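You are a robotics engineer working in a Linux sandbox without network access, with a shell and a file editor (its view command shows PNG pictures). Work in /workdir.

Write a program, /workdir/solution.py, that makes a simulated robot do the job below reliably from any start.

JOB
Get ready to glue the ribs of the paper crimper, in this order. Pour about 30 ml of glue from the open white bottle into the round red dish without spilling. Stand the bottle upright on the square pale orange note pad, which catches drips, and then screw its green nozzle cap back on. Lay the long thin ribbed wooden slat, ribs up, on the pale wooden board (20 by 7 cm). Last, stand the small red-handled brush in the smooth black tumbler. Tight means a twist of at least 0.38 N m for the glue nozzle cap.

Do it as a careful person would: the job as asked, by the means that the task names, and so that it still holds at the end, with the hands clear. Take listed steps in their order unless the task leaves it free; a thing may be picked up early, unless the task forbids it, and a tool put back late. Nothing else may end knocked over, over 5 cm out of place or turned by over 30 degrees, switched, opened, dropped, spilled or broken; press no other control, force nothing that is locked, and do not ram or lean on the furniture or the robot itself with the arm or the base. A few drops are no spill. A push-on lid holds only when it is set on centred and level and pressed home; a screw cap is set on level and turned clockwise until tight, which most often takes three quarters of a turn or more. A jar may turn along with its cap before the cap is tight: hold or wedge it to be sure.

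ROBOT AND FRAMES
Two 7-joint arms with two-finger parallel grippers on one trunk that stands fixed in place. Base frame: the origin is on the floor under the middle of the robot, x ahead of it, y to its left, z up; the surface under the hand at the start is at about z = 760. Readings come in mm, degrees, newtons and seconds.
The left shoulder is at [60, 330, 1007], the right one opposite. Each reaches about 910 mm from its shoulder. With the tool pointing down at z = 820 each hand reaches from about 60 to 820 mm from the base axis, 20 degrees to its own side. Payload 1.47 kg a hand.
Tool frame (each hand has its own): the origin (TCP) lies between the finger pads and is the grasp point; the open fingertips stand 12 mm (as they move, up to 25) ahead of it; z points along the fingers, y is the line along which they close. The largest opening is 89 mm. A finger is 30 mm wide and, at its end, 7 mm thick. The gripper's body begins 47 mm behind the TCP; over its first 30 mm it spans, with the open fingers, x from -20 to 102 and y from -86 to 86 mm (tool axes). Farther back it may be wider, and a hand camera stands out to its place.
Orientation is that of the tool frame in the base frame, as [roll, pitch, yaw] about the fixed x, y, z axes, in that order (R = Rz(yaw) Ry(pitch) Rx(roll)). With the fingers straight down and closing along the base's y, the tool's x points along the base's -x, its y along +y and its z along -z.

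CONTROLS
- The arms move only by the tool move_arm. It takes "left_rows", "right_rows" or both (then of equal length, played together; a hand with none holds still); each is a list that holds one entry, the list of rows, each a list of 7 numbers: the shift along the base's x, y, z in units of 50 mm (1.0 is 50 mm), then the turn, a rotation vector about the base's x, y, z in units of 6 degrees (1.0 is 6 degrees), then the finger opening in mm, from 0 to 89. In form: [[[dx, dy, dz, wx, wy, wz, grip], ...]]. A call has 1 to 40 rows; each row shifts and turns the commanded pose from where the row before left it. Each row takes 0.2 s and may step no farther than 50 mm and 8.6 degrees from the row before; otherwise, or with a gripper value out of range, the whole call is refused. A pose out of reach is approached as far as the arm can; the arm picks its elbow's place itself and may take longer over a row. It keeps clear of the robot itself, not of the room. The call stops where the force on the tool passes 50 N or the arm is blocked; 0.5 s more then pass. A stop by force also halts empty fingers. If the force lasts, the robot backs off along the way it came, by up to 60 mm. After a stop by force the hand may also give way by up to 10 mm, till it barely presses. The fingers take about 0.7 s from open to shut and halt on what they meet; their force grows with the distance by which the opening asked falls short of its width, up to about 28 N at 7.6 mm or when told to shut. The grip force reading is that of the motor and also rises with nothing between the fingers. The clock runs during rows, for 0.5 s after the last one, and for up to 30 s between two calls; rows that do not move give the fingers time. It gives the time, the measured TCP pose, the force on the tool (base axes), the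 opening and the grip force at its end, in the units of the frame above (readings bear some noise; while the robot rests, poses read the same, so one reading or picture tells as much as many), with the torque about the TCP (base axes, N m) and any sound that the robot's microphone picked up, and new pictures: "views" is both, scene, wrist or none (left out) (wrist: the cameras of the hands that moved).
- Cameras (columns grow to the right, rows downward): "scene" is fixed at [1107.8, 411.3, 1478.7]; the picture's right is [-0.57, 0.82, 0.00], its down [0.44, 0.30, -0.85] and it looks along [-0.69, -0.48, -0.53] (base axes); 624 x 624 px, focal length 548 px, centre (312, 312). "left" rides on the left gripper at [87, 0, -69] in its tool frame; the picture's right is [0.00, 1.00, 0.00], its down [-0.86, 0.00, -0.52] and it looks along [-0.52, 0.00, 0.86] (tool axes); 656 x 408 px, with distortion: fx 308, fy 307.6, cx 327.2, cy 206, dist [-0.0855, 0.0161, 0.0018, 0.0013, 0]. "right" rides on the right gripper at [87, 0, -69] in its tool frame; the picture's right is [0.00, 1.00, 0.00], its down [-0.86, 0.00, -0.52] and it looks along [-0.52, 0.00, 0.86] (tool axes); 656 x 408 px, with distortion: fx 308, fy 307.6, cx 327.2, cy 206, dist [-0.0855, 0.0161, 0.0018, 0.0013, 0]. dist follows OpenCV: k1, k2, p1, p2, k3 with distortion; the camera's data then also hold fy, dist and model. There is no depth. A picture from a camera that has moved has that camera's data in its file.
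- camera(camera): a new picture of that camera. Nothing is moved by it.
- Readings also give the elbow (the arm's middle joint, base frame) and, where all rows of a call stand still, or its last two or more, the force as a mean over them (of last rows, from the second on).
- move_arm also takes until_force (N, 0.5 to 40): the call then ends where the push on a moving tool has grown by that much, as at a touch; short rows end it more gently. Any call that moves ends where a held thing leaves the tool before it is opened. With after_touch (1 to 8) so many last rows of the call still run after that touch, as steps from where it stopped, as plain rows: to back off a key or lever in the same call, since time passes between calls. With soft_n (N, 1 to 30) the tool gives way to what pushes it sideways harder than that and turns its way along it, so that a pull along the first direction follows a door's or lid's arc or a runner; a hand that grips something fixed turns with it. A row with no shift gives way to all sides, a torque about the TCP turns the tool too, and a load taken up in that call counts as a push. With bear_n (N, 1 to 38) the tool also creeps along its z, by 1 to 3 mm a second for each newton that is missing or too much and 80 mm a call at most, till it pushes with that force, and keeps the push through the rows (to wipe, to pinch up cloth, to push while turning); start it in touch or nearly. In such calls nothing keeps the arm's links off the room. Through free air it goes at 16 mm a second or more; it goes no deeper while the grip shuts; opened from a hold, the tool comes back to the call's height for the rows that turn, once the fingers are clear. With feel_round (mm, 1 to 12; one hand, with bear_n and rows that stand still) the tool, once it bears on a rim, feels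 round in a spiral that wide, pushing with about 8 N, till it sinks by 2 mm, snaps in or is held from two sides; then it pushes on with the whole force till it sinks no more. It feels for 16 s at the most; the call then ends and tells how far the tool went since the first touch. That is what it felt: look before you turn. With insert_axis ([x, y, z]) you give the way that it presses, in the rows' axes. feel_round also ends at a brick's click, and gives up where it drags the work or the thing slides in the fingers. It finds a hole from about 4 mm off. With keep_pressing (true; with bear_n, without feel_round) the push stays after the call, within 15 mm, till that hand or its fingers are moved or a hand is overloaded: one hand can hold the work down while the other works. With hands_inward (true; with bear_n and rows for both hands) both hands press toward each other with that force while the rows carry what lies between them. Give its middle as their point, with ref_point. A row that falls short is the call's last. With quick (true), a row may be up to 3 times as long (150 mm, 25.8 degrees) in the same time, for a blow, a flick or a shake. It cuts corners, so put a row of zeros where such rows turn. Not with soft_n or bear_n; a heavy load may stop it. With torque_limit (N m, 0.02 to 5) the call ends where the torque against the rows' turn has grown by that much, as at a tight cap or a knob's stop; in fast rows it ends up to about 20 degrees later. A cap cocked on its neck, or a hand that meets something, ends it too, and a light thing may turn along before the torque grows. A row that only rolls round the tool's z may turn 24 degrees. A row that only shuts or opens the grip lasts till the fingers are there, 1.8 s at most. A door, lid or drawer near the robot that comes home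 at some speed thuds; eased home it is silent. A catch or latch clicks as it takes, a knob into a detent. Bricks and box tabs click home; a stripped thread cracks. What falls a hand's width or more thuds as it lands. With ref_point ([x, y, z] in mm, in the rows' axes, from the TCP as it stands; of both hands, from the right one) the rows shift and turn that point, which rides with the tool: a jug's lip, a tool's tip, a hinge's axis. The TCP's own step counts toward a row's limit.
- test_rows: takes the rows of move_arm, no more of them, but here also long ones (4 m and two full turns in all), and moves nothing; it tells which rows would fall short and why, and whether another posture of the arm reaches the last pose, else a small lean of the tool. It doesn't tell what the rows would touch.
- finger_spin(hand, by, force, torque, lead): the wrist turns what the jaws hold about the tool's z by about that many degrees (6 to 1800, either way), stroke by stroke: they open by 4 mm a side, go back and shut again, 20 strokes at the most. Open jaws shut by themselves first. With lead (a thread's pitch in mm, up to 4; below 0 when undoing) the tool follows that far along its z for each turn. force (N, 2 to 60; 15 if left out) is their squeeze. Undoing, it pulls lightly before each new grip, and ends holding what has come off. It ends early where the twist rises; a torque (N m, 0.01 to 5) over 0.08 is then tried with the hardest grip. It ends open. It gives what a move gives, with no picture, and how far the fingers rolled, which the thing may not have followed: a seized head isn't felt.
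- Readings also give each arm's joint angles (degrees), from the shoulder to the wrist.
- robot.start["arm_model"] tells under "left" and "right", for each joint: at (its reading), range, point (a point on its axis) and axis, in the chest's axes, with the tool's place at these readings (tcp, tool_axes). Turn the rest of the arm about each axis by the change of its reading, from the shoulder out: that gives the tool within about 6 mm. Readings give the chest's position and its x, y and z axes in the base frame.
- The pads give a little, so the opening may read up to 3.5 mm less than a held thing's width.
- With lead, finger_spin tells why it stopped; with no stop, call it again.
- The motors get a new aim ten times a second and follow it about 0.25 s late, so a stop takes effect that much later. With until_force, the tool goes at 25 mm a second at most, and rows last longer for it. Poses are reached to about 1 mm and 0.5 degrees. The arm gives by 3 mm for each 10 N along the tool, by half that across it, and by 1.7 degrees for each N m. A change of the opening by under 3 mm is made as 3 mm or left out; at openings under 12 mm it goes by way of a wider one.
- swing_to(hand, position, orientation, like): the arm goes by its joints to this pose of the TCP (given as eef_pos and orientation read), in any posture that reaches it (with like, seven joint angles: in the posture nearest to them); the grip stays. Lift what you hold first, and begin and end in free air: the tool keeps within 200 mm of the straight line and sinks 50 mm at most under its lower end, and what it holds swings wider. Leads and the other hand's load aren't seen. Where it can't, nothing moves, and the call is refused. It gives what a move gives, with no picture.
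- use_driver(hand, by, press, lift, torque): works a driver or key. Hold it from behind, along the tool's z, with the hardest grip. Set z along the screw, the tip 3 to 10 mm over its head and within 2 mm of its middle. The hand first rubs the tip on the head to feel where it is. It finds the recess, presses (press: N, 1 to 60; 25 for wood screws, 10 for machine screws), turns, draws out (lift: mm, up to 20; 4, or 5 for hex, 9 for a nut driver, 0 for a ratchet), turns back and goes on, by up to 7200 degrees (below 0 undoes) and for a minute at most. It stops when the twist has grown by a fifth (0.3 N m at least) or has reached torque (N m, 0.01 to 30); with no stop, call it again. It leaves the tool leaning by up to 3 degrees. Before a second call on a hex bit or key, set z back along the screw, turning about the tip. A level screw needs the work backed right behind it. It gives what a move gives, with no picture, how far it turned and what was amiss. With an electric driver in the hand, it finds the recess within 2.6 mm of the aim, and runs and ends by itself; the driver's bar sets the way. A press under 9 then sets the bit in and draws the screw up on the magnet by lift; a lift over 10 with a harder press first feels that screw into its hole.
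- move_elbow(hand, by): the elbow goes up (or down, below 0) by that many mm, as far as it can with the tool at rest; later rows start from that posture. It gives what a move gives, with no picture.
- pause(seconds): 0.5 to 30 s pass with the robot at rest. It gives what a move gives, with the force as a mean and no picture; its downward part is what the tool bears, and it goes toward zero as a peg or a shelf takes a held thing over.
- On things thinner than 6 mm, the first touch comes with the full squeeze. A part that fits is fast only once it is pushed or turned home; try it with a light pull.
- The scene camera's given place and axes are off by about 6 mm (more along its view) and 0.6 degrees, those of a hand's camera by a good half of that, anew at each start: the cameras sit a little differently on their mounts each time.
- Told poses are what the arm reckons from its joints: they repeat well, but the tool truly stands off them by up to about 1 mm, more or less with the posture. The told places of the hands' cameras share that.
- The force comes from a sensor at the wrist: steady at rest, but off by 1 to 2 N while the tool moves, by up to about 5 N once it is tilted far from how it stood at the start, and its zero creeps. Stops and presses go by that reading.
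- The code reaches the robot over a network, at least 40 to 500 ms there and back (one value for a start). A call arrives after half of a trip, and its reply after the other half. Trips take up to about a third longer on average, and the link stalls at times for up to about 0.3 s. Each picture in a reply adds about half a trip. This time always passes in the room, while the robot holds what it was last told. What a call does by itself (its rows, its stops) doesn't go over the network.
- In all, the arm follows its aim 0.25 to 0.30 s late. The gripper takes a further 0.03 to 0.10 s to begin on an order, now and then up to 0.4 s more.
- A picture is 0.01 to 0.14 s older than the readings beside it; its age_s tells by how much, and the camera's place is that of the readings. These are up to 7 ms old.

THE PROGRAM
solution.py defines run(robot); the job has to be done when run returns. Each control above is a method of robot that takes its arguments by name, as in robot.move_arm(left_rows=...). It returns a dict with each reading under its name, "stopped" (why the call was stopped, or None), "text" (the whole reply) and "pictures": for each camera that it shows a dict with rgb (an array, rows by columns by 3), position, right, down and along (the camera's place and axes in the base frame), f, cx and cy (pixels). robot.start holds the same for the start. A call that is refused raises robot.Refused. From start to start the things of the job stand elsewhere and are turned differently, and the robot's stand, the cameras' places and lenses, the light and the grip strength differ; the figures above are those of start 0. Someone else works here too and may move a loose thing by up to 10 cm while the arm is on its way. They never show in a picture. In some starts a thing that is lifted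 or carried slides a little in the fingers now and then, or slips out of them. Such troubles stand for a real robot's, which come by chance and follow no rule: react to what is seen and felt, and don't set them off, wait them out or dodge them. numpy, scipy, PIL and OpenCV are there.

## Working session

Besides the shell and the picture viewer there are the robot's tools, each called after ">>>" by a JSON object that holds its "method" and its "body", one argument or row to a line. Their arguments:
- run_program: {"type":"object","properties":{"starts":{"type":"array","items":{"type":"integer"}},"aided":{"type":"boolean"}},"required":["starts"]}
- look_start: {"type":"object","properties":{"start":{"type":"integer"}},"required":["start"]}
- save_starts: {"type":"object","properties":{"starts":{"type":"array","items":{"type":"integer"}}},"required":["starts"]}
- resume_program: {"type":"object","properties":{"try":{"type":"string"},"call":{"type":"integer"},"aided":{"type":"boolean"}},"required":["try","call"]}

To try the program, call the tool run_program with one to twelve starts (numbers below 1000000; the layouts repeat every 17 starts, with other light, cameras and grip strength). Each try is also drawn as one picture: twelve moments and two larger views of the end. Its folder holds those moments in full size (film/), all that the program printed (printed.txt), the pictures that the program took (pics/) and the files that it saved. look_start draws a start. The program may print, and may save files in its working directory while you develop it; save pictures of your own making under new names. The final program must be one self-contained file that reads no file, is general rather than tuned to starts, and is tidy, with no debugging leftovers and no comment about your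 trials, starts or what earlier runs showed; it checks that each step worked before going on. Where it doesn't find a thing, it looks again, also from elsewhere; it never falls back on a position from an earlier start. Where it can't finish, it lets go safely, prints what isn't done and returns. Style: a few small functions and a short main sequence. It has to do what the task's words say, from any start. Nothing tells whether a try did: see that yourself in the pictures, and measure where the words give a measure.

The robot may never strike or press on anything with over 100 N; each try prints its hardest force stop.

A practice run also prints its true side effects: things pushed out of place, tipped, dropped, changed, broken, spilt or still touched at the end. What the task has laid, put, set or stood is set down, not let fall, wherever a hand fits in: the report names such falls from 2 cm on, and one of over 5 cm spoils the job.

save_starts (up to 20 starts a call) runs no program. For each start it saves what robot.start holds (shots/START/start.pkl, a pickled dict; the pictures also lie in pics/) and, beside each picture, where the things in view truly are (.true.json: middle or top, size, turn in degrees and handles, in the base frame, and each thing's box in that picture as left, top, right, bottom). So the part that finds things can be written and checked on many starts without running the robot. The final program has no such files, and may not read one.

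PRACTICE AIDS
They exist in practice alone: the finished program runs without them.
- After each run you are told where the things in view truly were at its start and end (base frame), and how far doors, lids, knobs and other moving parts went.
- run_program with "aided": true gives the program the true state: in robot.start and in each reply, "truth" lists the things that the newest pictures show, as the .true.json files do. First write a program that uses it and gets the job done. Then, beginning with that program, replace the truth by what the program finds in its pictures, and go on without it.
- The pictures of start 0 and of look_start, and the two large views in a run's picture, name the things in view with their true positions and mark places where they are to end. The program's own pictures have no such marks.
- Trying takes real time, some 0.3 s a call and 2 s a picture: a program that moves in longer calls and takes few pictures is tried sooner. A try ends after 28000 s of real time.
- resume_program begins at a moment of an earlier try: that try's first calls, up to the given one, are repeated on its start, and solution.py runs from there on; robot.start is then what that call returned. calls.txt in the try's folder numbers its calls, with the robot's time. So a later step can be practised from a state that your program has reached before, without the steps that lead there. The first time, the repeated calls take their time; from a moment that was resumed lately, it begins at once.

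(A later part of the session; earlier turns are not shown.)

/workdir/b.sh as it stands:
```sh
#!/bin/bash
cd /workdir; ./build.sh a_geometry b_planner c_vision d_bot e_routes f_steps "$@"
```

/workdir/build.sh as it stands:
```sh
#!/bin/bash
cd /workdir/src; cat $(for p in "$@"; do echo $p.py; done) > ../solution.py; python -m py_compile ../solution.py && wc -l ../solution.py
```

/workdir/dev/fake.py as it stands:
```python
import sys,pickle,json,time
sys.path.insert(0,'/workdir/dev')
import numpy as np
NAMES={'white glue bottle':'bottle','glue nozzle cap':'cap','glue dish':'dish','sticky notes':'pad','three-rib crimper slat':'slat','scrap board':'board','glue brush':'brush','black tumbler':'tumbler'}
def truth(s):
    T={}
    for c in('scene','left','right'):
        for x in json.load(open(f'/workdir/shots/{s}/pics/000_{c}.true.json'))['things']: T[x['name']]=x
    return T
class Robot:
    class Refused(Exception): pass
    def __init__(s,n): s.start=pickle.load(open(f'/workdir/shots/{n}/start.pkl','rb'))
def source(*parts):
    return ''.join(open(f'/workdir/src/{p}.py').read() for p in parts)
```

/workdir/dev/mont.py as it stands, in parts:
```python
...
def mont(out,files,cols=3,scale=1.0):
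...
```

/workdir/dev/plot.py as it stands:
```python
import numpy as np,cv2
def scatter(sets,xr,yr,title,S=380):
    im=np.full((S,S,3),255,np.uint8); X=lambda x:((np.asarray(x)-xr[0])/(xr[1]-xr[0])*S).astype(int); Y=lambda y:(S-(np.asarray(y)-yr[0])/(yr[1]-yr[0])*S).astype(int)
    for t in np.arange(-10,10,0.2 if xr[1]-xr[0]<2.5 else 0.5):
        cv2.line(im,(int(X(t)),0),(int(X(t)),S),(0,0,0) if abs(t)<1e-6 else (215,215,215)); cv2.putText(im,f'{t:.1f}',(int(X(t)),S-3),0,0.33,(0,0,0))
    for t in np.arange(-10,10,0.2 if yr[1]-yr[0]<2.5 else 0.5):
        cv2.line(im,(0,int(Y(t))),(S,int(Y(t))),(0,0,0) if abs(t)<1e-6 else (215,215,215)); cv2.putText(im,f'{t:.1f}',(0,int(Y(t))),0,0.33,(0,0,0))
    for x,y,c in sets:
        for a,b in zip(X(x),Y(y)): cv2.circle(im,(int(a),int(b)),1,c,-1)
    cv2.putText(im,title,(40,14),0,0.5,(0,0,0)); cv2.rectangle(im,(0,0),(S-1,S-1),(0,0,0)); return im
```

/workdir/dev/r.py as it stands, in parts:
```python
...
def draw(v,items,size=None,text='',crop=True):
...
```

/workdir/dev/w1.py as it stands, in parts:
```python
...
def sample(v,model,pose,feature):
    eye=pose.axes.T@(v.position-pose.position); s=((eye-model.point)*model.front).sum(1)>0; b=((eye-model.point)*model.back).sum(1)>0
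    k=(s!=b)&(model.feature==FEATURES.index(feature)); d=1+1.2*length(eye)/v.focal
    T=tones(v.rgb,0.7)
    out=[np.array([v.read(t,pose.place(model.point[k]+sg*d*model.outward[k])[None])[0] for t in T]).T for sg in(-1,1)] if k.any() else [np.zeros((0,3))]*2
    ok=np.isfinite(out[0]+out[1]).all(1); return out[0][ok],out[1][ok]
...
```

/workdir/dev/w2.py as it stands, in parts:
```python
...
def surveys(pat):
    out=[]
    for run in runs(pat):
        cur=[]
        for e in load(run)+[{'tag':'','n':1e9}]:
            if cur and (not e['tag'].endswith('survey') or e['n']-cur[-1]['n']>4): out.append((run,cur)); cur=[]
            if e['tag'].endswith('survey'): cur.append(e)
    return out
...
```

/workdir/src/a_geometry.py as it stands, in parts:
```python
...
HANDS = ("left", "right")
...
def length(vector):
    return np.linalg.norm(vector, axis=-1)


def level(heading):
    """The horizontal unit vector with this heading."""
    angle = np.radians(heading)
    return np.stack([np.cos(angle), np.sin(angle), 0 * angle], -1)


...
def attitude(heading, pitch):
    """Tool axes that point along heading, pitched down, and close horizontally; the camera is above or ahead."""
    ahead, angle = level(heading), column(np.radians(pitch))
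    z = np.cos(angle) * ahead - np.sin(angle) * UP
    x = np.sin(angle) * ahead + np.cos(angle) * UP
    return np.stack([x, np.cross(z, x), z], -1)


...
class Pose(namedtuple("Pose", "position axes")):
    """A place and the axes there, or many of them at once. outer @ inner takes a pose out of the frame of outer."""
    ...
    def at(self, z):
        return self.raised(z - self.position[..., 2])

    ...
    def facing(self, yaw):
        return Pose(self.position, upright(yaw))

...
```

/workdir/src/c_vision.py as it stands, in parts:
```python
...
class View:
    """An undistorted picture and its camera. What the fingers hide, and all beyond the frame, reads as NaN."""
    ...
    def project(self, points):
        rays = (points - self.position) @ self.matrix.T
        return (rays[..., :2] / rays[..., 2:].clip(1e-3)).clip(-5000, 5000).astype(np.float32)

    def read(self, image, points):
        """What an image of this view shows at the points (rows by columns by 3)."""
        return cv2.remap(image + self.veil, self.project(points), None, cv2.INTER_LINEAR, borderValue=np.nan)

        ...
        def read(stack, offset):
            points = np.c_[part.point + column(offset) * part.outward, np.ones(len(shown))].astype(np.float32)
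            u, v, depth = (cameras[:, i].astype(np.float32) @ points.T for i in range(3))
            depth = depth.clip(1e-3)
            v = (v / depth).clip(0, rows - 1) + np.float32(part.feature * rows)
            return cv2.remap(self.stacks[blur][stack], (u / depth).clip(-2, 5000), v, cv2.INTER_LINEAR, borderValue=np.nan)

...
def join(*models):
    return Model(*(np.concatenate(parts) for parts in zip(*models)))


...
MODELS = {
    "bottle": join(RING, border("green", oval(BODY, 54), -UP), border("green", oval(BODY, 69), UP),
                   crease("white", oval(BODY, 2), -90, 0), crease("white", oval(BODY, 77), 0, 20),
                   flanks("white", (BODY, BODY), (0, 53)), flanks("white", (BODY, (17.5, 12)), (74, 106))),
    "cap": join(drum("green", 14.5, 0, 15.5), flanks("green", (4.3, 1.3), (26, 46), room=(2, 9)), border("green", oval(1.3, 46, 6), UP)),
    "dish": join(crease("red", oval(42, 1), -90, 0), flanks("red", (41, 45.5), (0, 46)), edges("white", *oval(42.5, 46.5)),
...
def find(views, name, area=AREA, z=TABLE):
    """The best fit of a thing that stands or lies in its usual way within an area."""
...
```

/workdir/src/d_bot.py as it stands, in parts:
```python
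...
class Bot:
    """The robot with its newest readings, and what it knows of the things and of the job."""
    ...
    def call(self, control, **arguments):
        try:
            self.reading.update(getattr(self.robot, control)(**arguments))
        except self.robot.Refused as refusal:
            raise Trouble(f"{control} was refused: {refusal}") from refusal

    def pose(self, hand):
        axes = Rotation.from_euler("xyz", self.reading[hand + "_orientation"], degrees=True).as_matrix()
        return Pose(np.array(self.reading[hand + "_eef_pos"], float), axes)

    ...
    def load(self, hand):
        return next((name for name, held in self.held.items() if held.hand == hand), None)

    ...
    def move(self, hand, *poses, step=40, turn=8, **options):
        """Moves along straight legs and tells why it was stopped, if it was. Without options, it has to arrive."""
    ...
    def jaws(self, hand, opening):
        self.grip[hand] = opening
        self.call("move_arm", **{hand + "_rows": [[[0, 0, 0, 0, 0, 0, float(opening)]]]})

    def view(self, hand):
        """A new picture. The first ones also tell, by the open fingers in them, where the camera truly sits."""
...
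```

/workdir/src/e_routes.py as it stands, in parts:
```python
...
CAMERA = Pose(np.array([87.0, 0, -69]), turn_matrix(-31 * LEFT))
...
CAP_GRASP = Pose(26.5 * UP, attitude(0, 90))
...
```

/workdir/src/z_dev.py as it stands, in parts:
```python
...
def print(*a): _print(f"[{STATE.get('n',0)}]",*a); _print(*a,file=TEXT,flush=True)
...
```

```bash
cd /workdir && grep -v "stroke/\|regard\|seize/watch" runs/013_start110/log.txt | tail -42 | cut -c1-190; grep -h "find bottle\|find cap" runs/013*/log.txt | awk '{print $5,$7}' | tr '\n' ';' | cut -c1-3000
```

```text
[133 t= 212.5] find brush score 0.76/75 [331.0, -167.0, 760.0] 67.0 err [-1.4, 1.3, 0.0] yaw -0 tilt 0/0
[133 t= 212.5] survey bottle score 0.37/123 moved [0.7, 0.4, 0.0] [0.0, 0.0, 4.0] err [-2.1, 3.8, 0.0] yaw 10 tilt 0/0
[133 t= 212.5] lay_slat/take plan 0.3 right {'side': 180, 'along': 10, 'lean': 0, 'end': 0, 'slide': 0, 'height': 30} [22.0, 4.0, -28.0, 106.0, 2.0, 71.0, 44.0]
[138 t= 230.4] lay_slat/watch board score 0.07/35 moved [-11.0, 1.1, 0.0] [0.0, 0.0, -1.0] err [5.3, -7.4, 0.0] yaw -1 tilt 0/0
Beginning again: the board is not where it was.
[142 t= 235.5] unload/put_back/take plan 0.0 right {'turn': 0} [23.0, 4.0, -29.0, 106.0, 2.0, 71.0, 44.0]
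[147 t= 245.5] unload/put_back/touch_down/move right [677.5, -265.2, 784.1] [179.6, 0.0, -91.4] F [-0.6, -0.1, 0.7] T [0.02, -0.07, -0.01] w 19.5 the force on the tool changed by
[166 t= 269.4] find pad score 0.67/109 [305.0, 89.0, 760.0] -267.0 err [-2.4, 1.0, 0.0] yaw -1 tilt 0/0
[166 t= 269.4] find board score 0.72/116 [555.0, -382.0, 760.0] -230.0 err [-4.1, -1.3, 0.0] yaw 0 tilt 0/0
[166 t= 269.4] find dish score 0.75/258 [462.0, 153.0, 760.0] 0.0 err [-1.4, 0.7, -0.0] yaw 0 tilt 0/0
[166 t= 269.4] find tumbler score 0.68/70 [719.0, 56.0, 760.0] 0.0 err [-0.6, 0.4, -0.5] yaw -0 tilt 0/0
[166 t= 269.4] find bottle score 0.42/108 [301.0, 99.0, 760.0] -253.0 err [-6.9, 7.3, -10.0] yaw 21 tilt 0/0
[166 t= 269.4] find bottle score 0.52/106 [306.0, 93.0, 770.0] 88.0 err [-2.2, 1.4, 0.0] yaw 2 tilt 0/0
[166 t= 269.4] find cap score 0.36/69 [482.0, 442.0, 760.0] 0.0 err [173.7, 349.5, -124.0] yaw -0 tilt 0/0
[166 t= 269.4] find cap score 0.21/7 [311.0, 95.0, 884.0] 0.0 err [3.0, 2.9, -0.0] yaw -0 tilt 0/0
[166 t= 269.4] find slat score 0.77/226 [675.0, -277.0, 760.0] 88.0 err [-3.4, -0.9, 0.5] yaw -1 tilt 0/0
[166 t= 269.4] find slat score 0.18/173 [587.0, -379.0, 772.0] -230.0 err [-90.6, -102.7, 12.5] yaw 41 tilt 0/0
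[166 t= 269.4] find brush score 0.77/81 [328.0, -169.0, 760.0] 67.0 err [-3.7, -0.8, -0.0] yaw -0 tilt 0/0
[166 t= 269.4] survey bottle score 0.50/105 moved [0.3, -0.3, 0.0] [0.0, 0.0, -1.0] err [-1.9, 1.6, 0.0] yaw 1 tilt 0/0
[166 t= 269.4] lay_slat/take/swing plan 0.6 right {'side': 0, 'along': 0, 'lean': 0, 'end': 0, 'slide': 0, 'height': 30} [19.0, 18.0, -16.0, 88.0, 5.0, 75.0, -86.0]
[177 t= 301.3] lay_slat/take/seize/touch_down/move right [676.8, -279.7, 783.4] [180.0, -0.2, 88.8] F [-0.6, 0.4, 0.9] T [-0.07, -0.03, -0.01] w 35.9 the force on the tool changed by
[178 t= 302.4] lay_slat/take/seize/jaws right [677.1, -279.8, 783.9] [180.0, -0.2, 88.8] F [0.2, 0.4, 1.5] T [-0.06, -0.03, 0.01] w 19.5 
[183 t= 305.6] lay_slat/watch board score 0.01/37 moved [-0.1, -2.3, 0.0] [0.0, 0.0, -0.0] err [-2.4, 0.1, 0.0] yaw -0 tilt 0/0
Beginning again: the board is not where it was.
[200 t= 331.2] find pad score 0.72/59 [305.0, 91.0, 760.0] 4.0 err [-2.3, 2.7, 0.0] yaw -0 tilt 0/0
[200 t= 331.2] find board score 0.66/102 [559.0, -379.0, 760.0] -231.0 err [-0.1, 1.5, 0.0] yaw -1 tilt 0/0
[200 t= 331.2] find dish score 0.73/261 [462.0, 154.0, 760.0] 0.0 err [-0.8, 2.4, 0.0] yaw 0 tilt 0/0
[200 t= 331.2] find tumbler score 0.69/80 [720.0, 59.0, 760.0] 0.0 err [0.5, 3.0, -0.5] yaw -0 tilt 0/0
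[200 t= 331.2] find bottle score 0.37/49 [299.0, 90.0, 760.0] 72.0 err [-8.9, -1.8, -10.0] yaw -14 tilt 0/0
[200 t= 331.2] find bottle score 0.42/47 [306.0, 93.0, 770.0] 84.0 err [-2.4, 1.3, 0.0] yaw -2 tilt 0/0
[200 t= 331.2] find cap score 0.41/68 [479.0, 445.0, 760.0] 0.0 err [171.3, 353.2, -124.0] yaw -0 tilt 0/0
[200 t= 331.2] find cap score 0.18/24 [352.0, 113.0, 884.0] 0.0 err [43.7, 21.1, 0.0] yaw -0 tilt 0/0
[200 t= 331.2] find brush score 0.76/79 [330.0, -167.0, 760.0] 67.0 err [-1.6, 1.5, 0.0] yaw -0 tilt 0/0
[200 t= 331.2] survey bottle score 0.40/45 moved [-0.1, 0.2, 0.0] [0.0, 0.0, -2.0] err [-2.6, 1.3, 0.0] yaw -4 tilt 0/0
[200 t= 331.2] screw_cap/plan_holds plan 0.6 left {'side': 0, 'skew': 5, 'pitch': 15} [86.0, 47.0, -25.0, 66.0, -24.0, 135.0, 138.0]
[200 t= 331.2] screw_cap/plan_holds plan 0.6 right {'side': 0} [60.0, 2.0, -0.0, 107.0, 0.0, 71.0, -73.0]
[200 t= 331.2] screw_cap/plan_holds plan 0.3 left {'side': 180, 'skew': 0, 'pitch': 15} [57.0, -69.0, -72.0, 158.0, 14.0, 60.0, -97.0]
[200 t= 331.2] screw_cap/plan_holds plan 0.6 right {'side': 180} [63.0, 2.0, -4.0, 107.0, 0.0, 71.0, -68.0]
Beginning again: no way was found that is in reach and clear.
[204 t= 350.4] unload/put_back/take plan 0.0 right {'turn': 0} [-1.0, 5.0, -5.0, 104.0, 0.0, 71.0, -136.0]
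[209 t= 359.6] unload/put_back/touch_down/move right [676.9, -287.1, 784.2] [-179.9, -0.2, 88.7] F [-0.4, 0.3, 0.7] T [-0.06, -0.04, -0.01] w 19.5 the force on the tool changed by
Not done: screw the cap on tight; lay the slat on the board; stand the brush in the tumbler
find score;find score;find score;find score;bottle 0.30/271;bottle 0.40/247;cap 0.32/69;cap 0.58/67;bottle 0.44/26;bottle 0.42/250;cap 0.32/68;cap 0.62/75;bottle 0.39/232;bottle 0.41/232;cap 0.38/67;cap 0.64/66;find score;find score;find score;find score;bottle 0.25/198;bottle 0.34/186;cap 0.45/68;cap 0.66/53;bottle 0.23/177;bottle 0.37/175;cap 0.40/69;cap 0.64/47;bottle 0.26/324;bottle 0.37/243;cap 0.41/68;cap 0.69/61;find score;find score;find score;find score;bottle 0.31/121;bottle 0.34/113;cap 0.18/48;cap 0.33/23;bottle 0.25/158;bottle 0.36/342;cap 0.45/68;cap 0.75/109;bottle 0.31/270;bottle 0.34/328;cap 0.44/68;cap 0.74/115;find score;find score;find score;find score;find score;find score;find score;find score;find score;bottle 0.46/95;bottle 0.47/95;cap 0.18/69;cap 0.52/30;find score;find score;find score;find score;bottle 0.30/221;bottle 0.36/214;cap 0.37/69;cap 0.65/64;bottle 0.32/17;bottle 0.34/195;cap 0.36/69;cap 0.66/65;bottle 0.52/44;bottle 0.52/40;cap 0.31/69;cap 0.18/30;find score;find score;find score;find score;bottle 0.39/17;bottle 0.45/120;cap 0.34/68;cap 0.43/24;bottle 0.42/108;bottle 0.52/106;cap 0.36/69;cap 0.21/7;bottle 0.37/49;bottle 0.42/47;cap 0.41/68;cap 0.18/24;
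```

```bash
cd /workdir/dev && export OMP_NUM_THREADS=1 OPENBLAS_NUM_THREADS=1 && cat > w4.py <<'E'
from w2 import *
from w1 import sample
ims=[]
for run,S in surveys(['013_start110','013_start106','013_start107']):
    V=[view(e) for e in S]
    if not 100<S[0]['n']<160 and S[0]['n']>5: continue
    f=find(V,'cap'); 
    I=np.vstack([sample(v,MODELS['cap'],f.pose,'green')[0] for v in V]); print(run,S[0]['n'],round(f.score,2),f.pose.position,np.percentile(I,[15,50,85],0).T.ravel())
    vs=sorted(V,key=lambda v:length(v.project(f.pose.position)-[358,234]))[:2]
    ims+=[draw(v,[(MODELS['cap'],f.pose)],250,f'{run[-3:]} {f.score:.2f}') for v in vs]
mont('/workdir/my/m.png',ims,6,1)
E
python w4.py; grep -h "find cap" ../runs/012*/printed.txt ../runs/013*/log.txt | grep "^\[ 1[0-9] " | cut -c1-120; grep -h "find " ../runs/012*/printed.txt ../runs/013*/log.txt | grep "^\[ 1[0-9] " | awk '{print $6,$8}' | sort | awk '{a[$1]=a[$1]" "$2} END{for(k in a)print k,a[k]}'
```

```text
013_start110 2 0.77 [457.33 -99.75 760.  ] [ 4.03  4.43  4.64 -0.36 -0.28 -0.13 -0.63 -0.43 -0.29]
013_start110 122 0.34 [481.91 441.18 760.  ] [ 4.53  4.72  5.05 -0.42 -0.19  0.13 -0.61 -0.43 -0.31]
013_start110 154 0.37 [482.5  451.18 760.  ] [ 4.49  4.66  5.06 -0.47 -0.33  0.15 -0.72 -0.4  -0.28]
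013_start106 2 0.72 [410.37 -48.56 760.  ] [ 3.95  4.29  4.56 -0.32 -0.2  -0.07 -0.75 -0.58 -0.37]
013_start106 104 0.44 [426.14 490.66 760.  ] [ 4.43  4.67  4.92 -0.39 -0.22  0.09 -0.72 -0.45 -0.32]
013_start106 139 0.41 [426.99 490.2  760.  ] [ 4.39  4.59  4.85 -0.42 -0.21  0.09 -0.67 -0.45 -0.32]
013_start107 2 0.74 [411.8  -49.13 760.  ] [ 4.14  4.54  4.83 -0.34 -0.24 -0.11 -0.65 -0.5  -0.33]
013_start107 122 0.18 [502.66 163.78 760.  ] [ 4.27  5.24  5.27 -0.38  0.04  0.04 -0.34 -0.22 -0.21]
013_start107 138 0.44 [430.72 490.18 760.  ] [ 4.56  4.72  5.01 -0.48 -0.26 -0.   -0.55 -0.34 -0.23]
[ 14 t=  26.3] find cap score 0.20/118 [502.0, 33.0, 874.0] 0.0 err [92.1, 82.6, 114.0] yaw 0 tilt 0/0
[ 14 t=  26.3] find cap score 0.70/109 [410.0, -50.0, 760.0] 0.0 err [0.3, -0.3, 0.0] yaw 0 tilt 0/0
[ 14 t=  23.7] find cap score 0.37/110 [511.0, 53.0, 874.0] 0.0 err [100.6, 103.3, 114.0] yaw 0 tilt 0/0
[ 14 t=  23.7] find cap score 0.75/107 [409.0, -49.0, 760.0] 0.0 err [-1.4, 1.1, 0.0] yaw 0 tilt 0/0
[ 14 t=  18.4] find cap score 0.26/96 [694.0, 67.0, 874.0] 0.0 err [233.9, 116.5, 114.0] yaw 0 tilt 0/0
[ 14 t=  18.4] find cap score 0.74/163 [460.0, -50.0, 760.0] 0.0 err [-0.5, 0.5, 0.0] yaw 0 tilt 0/0
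[ 14 t=  18.9] find cap score 0.23/33 [759.0, 148.0, 874.0] 0.0 err [298.8, 248.1, 114.0] yaw 0 tilt 0/0
[ 14 t=  18.9] find cap score 0.77/167 [460.0, -97.0, 760.0] 0.0 err [-0.1, 2.7, 0.0] yaw 0 tilt 0/0
[ 14 t=  18.5] find cap score 0.76/167 [460.0, -97.0, 760.0] 0.0 err [-0.0, 2.8, 0.0] yaw 0 tilt 0/0
[ 14 t=  18.5] find cap score 0.23/33 [758.0, 147.0, 874.0] 0.0 err [298.5, 247.4, 114.0] yaw 0 tilt 0/0
[ 14 t=  18.9] find cap score 0.72/113 [410.0, -49.0, 760.0] 0.0 err [0.4, 1.4, 0.0] yaw 0 tilt 0/0
[ 14 t=  18.9] find cap score 0.14/132 [522.0, -0.0, 874.0] 0.0 err [111.8, 49.5, 114.0] yaw 0 tilt 0/0
[ 14 t=  23.5] find cap score 0.74/113 [412.0, -49.0, 760.0] 0.0 err [1.8, 0.9, 0.0] yaw 0 tilt 0/0
[ 14 t=  23.5] find cap score 0.28/68 [374.0, 107.0, 874.0] 0.0 err [-36.1, 157.1, 114.0] yaw 0 tilt 0/0
[ 14 t=  22.0] find cap score 0.73/89 [410.0, 1.0, 760.0] 0.0 err [0.0, 0.6, 0.0] yaw 0 tilt 0/0
[ 14 t=  22.0] find cap score 0.33/70 [369.0, 139.0, 874.0] 0.0 err [-40.9, 139.2, 114.0] yaw 0 tilt 0/0
[ 14 t=  19.1] find cap score 0.72/165 [461.0, -49.0, 760.0] 0.0 err [0.6, 1.1, 0.0] yaw 0 tilt 0/0
[ 14 t=  19.1] find cap score 0.26/100 [571.0, 71.0, 874.0] 0.0 err [110.8, 121.4, 114.0] yaw 0 tilt 0/0
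[ 14 t=  19.2] find cap score 0.77/167 [457.0, -100.0, 760.0] 0.0 err [-2.7, 0.2, 0.0] yaw 0 tilt 0/0
[ 14 t=  19.2] find cap score 0.34/68 [601.0, -240.0, 874.0] 0.0 err [140.9, -139.5, 114.0] yaw 0 tilt 0/0
tumbler  0.63/54 0.64/48 0.66/53 0.67/64 0.70/64 0.72/105 0.74/91 0.75/89 0.75/91 0.75/91
slat  0.10/342 0.11/331 0.12/241 0.13/180 0.14/172 0.15/240 0.16/363 0.17/166 0.19/298 0.20/269 0.57/216 0.59/296 0.62/202 0.66/332 0.67/247 0.72/210 0.72/238 0.73/211 0.76/296 0.77/218
dish  0.60/116 0.60/121 0.62/113 0.63/151 0.64/89 0.66/76 0.67/146 0.67/189 0.68/146 0.73/258
cap  0.14/132 0.20/118 0.23/33 0.23/33 0.26/100 0.26/96 0.28/68 0.33/70 0.34/68 0.37/110 0.70/109 0.72/113 0.72/165 0.73/89 0.74/113 0.74/163 0.75/107 0.76/167 0.77/167 0.77/167
pad  0.62/58 0.68/167 0.69/110 0.71/120 0.83/123 0.84/106 0.85/120 0.88/154 0.89/170 0.89/172
board  0.52/148 0.53/140 0.54/148 0.63/158 0.68/151 0.69/238 0.71/116 0.72/239 0.78/174 0.83/241
brush  0.63/41 0.70/56 0.70/59 0.72/115 0.72/115 0.72/62 0.74/76 0.75/75 0.76/98 0.79/99
bottle  0.01/234 0.05/243 0.06/251 0.07/119 0.08/190 0.08/276 0.10/201 0.10/210 0.16/17 0.19/65 0.58/338 0.59/207 0.60/300 0.60/338 0.62/360 0.64/157 0.64/160 0.66/201 0.67/214 0.70/362
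```

View /workdir/my/m.png

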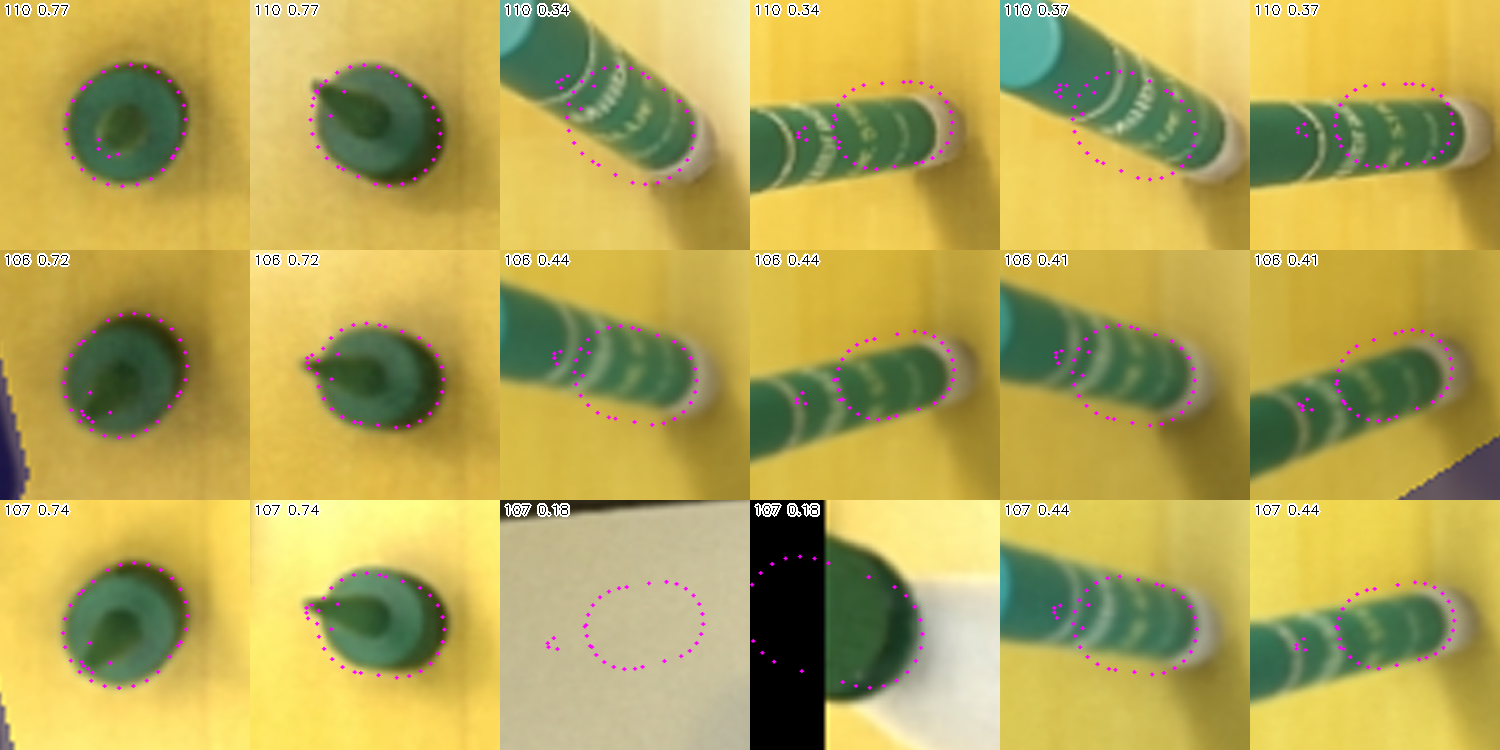

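```bash
cd /workdir/dev && export OMP_NUM_THREADS=1 OPENBLAS_NUM_THREADS=1 && cat > w5.py <<'E'
from w2 import *
e=load('013_start110')[0]; pic=cam.load(e['file'][:-4])
def fake(pos,pitch,heading=0):
    tool=Pose(np.array(pos,float),attitude(heading,pitch)); c=tool@CAMERA
    p=dict(pic,right=c.axes[:,1],down=-c.axes[:,0],along=c.axes[:,2]); return View(p,c.position,tool,89)
xs,ys=np.arange(800,170,-30),np.arange(480,-481,-30)
def cover(st,z):
    V=[fake((x,s*y,h),p) for x,y,h,p in st for s in ((1,-1) if y else (1,))]; P=np.stack(np.meshgrid(xs,ys,[z],indexing='ij'),-1)[:,:,0].astype(float)
    return sum(np.all([np.isfinite(v.read(v.veil,P+15*level(a))) for a in (0,90,180,270)],0) for v in V)
for st in ([(640,170,1030,60),(480,150,1030,60),(330,250,1030,60)],[(640,170,1030,60),(480,130,1030,60),(380,290,1030,60),(260,110,1060,60)]):
    print(st)
    for x,a,b in zip(xs,cover(st,760),cover(st,900)): print(f'{x:4d}',''.join(str(i) if i else '.' for i in a),'  ',''.join(str(i) if i else '.' for i in b))
from fake import truth,NAMES
for n in NAMES: 
    P=np.array([truth(s)[n]['centre'] for s in range(17) if n in truth(s)]); print(n,P.min(0),P.max(0))
E
python w5.py
```

```text
[(640, 170, 1030, 60), (480, 150, 1030, 60), (330, 250, 1030, 60)]
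 800 111111112222222222222222211111111    ..11111111111122222111111111111..
 770 211111113332222222222233311111112    ..11111111111122222111111111111..
 740 222222224444444444444444422222222    ..11111111111122222111111111111..
 710 222222224444444444444444422222222    ..11111111111122222111111111111..
 680 222222224444444444444444422222222    ..11111111111122222111111111111..
 650 222222224444444444444444422222222    ..12222122222334443322222122221..
 620 222211224445555424455544422112222    ..12211122222233333222222111221..
 590 333222335556665444566655533222333    ..12111112222232223222221111121..
 560 322222235556555444555655532222223    ...111112222222222222222211111...
 530 222222235555555444555555532222222    ...111111111122222221111111111...
 500 222222335445555444555544533222222    111222222222233343332222222222111
 470 222222334445555545555544433222222    111222111222232222232222111222111
 440 222211234445554424455544432112222    111221111222232121232222111122111
 410 221111133334333323333433321111122    111111111222221121122222111111111
 380 211111133333333323333333331111112    111111111222221121122222111111111
 350 111111133223333323333322331111111    111111111111111121111111111111111
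 320 111111122223333323333322221111111    111..111111..1112111..11111...111
 290 ....1122222332224222332222211...1    1.....11111....121....11111.....1
 260 ....111111121111.111121111111....    ......11111.....1.....11111......
 230 ....1111111211.....1121111111....    .....111111...........111111.....
 200 ....11111112.........21111111....    .................................
[(640, 170, 1030, 60), (480, 130, 1030, 60), (380, 290, 1030, 60), (260, 110, 1060, 60)]
 800 111111112222222222222222211111111    ..11111111111122222111111111111..
 770 221111123332222222222223321111112    ..11111111111122222111111111111..
 740 222222234444444444444444432222222    ..11111111111122222111111111111..
 710 222222234444444444444444432222222    ..11111111111122222111111111111..
 680 222222234444444444444444432222222    ..11111111111122222111111111111..
 650 333333345555666666666555543333333    ..11222122223334443332222122211..
 620 333322345555666646666555543223333    ..11211122223233333232222111211..
 590 333222345555665444566555543222333    ..11111112223232223232221111111..
 560 433334456666666444566666654433334    111122223333433222334333322221111
 530 333334467776777666777677764433333    111122222222333222333222222221111
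 500 333334567666777666777666765433333    111122222222333222333222222221111
 470 333334566666777767777666665433333    1112332112234431.1334321112332111
 440 333323456666766666667666654333333    111232222234554222455432222232111
 410 333223345555555545555555543322333    111222222234444222445432222222111
 380 322223345544555545555445543322223    11.122222324444222444423222221.11
 350 112223344443445545544444443322211    1..122222112233222332211222221..1
 320 112223334443444464444344433322211    ...122222112222222222211222221...
 290 111223344443444444444344443322111    ...122222222222222222212222221...
 260 111223333332332222233233333322111    ...11111.1222221.1222221.11111...
 230 112222233332311222113233332322211    ...111....222211.112222....111...
 200 112212223332111222111233322212211    ...11.....221111.111122.....11...
white glue bottle [ 304. -241.  823.] [763. 163. 823.]
glue nozzle cap [ 410. -100.  783.] [460.   0. 783.]
glue dish [281.  25. 783.] [463. 401. 783.]
sticky notes [ 257. -150.  765.] [490. 210. 765.]
three-rib crimper slat [ 626. -301.  762.] [785.  38. 763.]
scrap board [ 460. -381.  766.] [650. -76. 766.]
glue brush [ 276. -375.  765.] [ 519. -125.  765.]
black tumbler [ 413. -121.  823.] [775. 241. 823.]
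```

```bash
cd /workdir && sed -n 127,134p runs/013_start108/calls.txt; cat > src/x5.py <<'E'

def run(robot):
    _print('arm_model' in robot.start)
    bot=Bot.__new__(Bot); bot.robot,bot.reading=robot,dict(robot.start); bot.grip={h:0 for h in HANDS}; bot.held={}
    STATE['bot']=bot; hand='right'
    def show(tag):
        r=bot.reading; _print(tag,[r[hand+k] for k in('_eef_pos','_orientation','_contact_force','_torque','_width')],r['left_eef_pos'],r['left_contact_force'],r['stopped'])
    show('start'); bot.jaws(hand,40); show('open'); bot.call('camera',camera='right'); _print(TRUTH['cap'],TRUTH['bottle']); bot.call('camera',camera='left')
    p=bot.pose(hand); seat=Pose(np.array([*TRUTH['bottle']['centre'][:2],885.]),np.eye(3)).facing(p.heading+45)@CAP_GRASP
    for k in range(2):
        try: bot.move(hand,seat.at(bot.pose(hand).position[2]),seat,step=20)
        except Trouble as e: _print(e)
        show('moved %s'%seat.position)
    bot.call('camera',camera='left')
E
./b.sh z_dev x5
```

```text
127 227.8 s move_arm
128 229.4 s move_arm
129 247.4 s move_arm
130 249.9 s move_arm
131 252.1 s move_arm
132 253.3 s move_arm
133 254.9 s move_arm
134 255.9 s move_arm
1329 ../solution.py
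```

>>> {"method": "resume_program", "body": {
  "try": "013_start108",
  "call": 129,
  "aided": true
}}

```text
start 108: the program ran to its end; ended at 255 s after 6 calls; force stops 0; side effects: glue bottle is still touched; picture: runs/015_start108/film.png
truly, at the start (base frame, mm): white glue bottle middle [367.0, 136.0, 823.0], turned 113.0 degrees; glue dish middle [401.0, 401.0, 783.0], turned -158.0 degrees; sticky notes middle [257.0, -21.0, 765.0], turned -27.0 degrees; three-rib crimper slat middle [668.0, -90.0, 762.0], turned 84.0 degrees; scrap board middle [526.0, -296.0, 766.0], turned 118.0 degrees; glue brush middle [345.0, -223.0, 765.0], turned -119.0 degrees; black tumbler middle [556.0, 125.0, 823.0], turned 1.0 degrees; glue nozzle cap middle [410.0, 0.0, 783.0], turned 90.0 degrees
truly, at the end (base frame, mm): white glue bottle middle [256.0, -20.0, 833.0], turned 36.0 degrees; glue dish middle [401.0, 401.0, 783.0], turned -158.0 degrees; sticky notes middle [256.0, -20.0, 765.0], turned -28.0 degrees; three-rib crimper slat middle [668.0, -90.0, 762.0], turned 84.0 degrees; scrap board middle [526.0, -296.0, 766.0], turned 118.0 degrees; glue brush middle [345.0, -223.0, 765.0], turned -119.0 degrees; black tumbler middle [556.0, 125.0, 823.0], turned 1.0 degrees; glue nozzle cap middle [255.0, -21.0, 910.0], turned 100.0 degrees; stapler arm middle [535.0, 322.0, 801.0], turned to -0.0 degrees (shut 0.0, open 9.0); stapler middle [535.0, 320.0, 776.0], turned 98.0 degrees
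truly, parts that move: stapler arm turns from 0 (shut) to 9 (open) degrees: -0 at the start, -0 to -0 on the way, -0 at the end; binder clip handle turns from 0 (shut) to 42 (open) degrees: -0 at the start, -0 to -0 on the way, -0 at the end; binder clip handle turns from 0 (shut) to 42 (open) degrees: -0 at the start, -0 to -0 on the way, -0 at the end; binder clip handle turns from 0 (shut) to 42 (open) degrees: -0 at the start, -0 to -0 on the way, -0 at the end; spring clamp arm turns from 0 (shut) to 36 (open) degrees: -0 at the start, -0 to -0 on the way, -0 at the end
True
start [[248.9, -22.8, 905.7], [179.7, -0.2, 45.3], [5.8, -4.6, 9.0], [-0.2, -0.27, 0.0], 29.1] [259.4, -12.1, 821.5] [-6.6, 3.2, 0.0] None
open [[252.0, -24.0, 906.3], [179.8, -0.4, 45.1], [-0.3, 0.0, -0.1], [0.0, -0.06, -0.01], 40.0] [264.1, -12.0, 821.7] [0.2, -0.1, 0.8] None
{'name': 'glue nozzle cap', 'centre': [255.0, -21.0, 910.0], 'size': [30.0, 30.0, 46.0], 'yaw': 96.0, 'tilt': 1, 'foot_top_z': [886.0, 933.0], 'when': 0} {'name': 'white glue bottle', 'centre': [256.0, -21.0, 833.0], 'size': [58.0, 40.0, 126.0], 'yaw': 36.0, 'tilt': 1, 'foot_top_z': [770.0, 897.0], 'when': 0}
the right hand did not arrive 
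moved [256.  -21.  911.5] [[249.1, -20.0, 905.5], [-179.7, 0.8, 91.0], [2.2, -0.6, -2.4], [0.01, -0.04, -0.03], 40.3] [262.9, -12.2, 821.9] [-2.5, 1.1, 2.0] None
moved [256.  -21.  911.5] [[255.8, -20.5, 912.5], [-179.8, 0.0, 89.9], [-0.5, -0.5, -0.2], [0.07, -0.09, -0.02], 40.0] [264.0, -11.9, 821.8] [0.3, 0.4, 0.6] None
```

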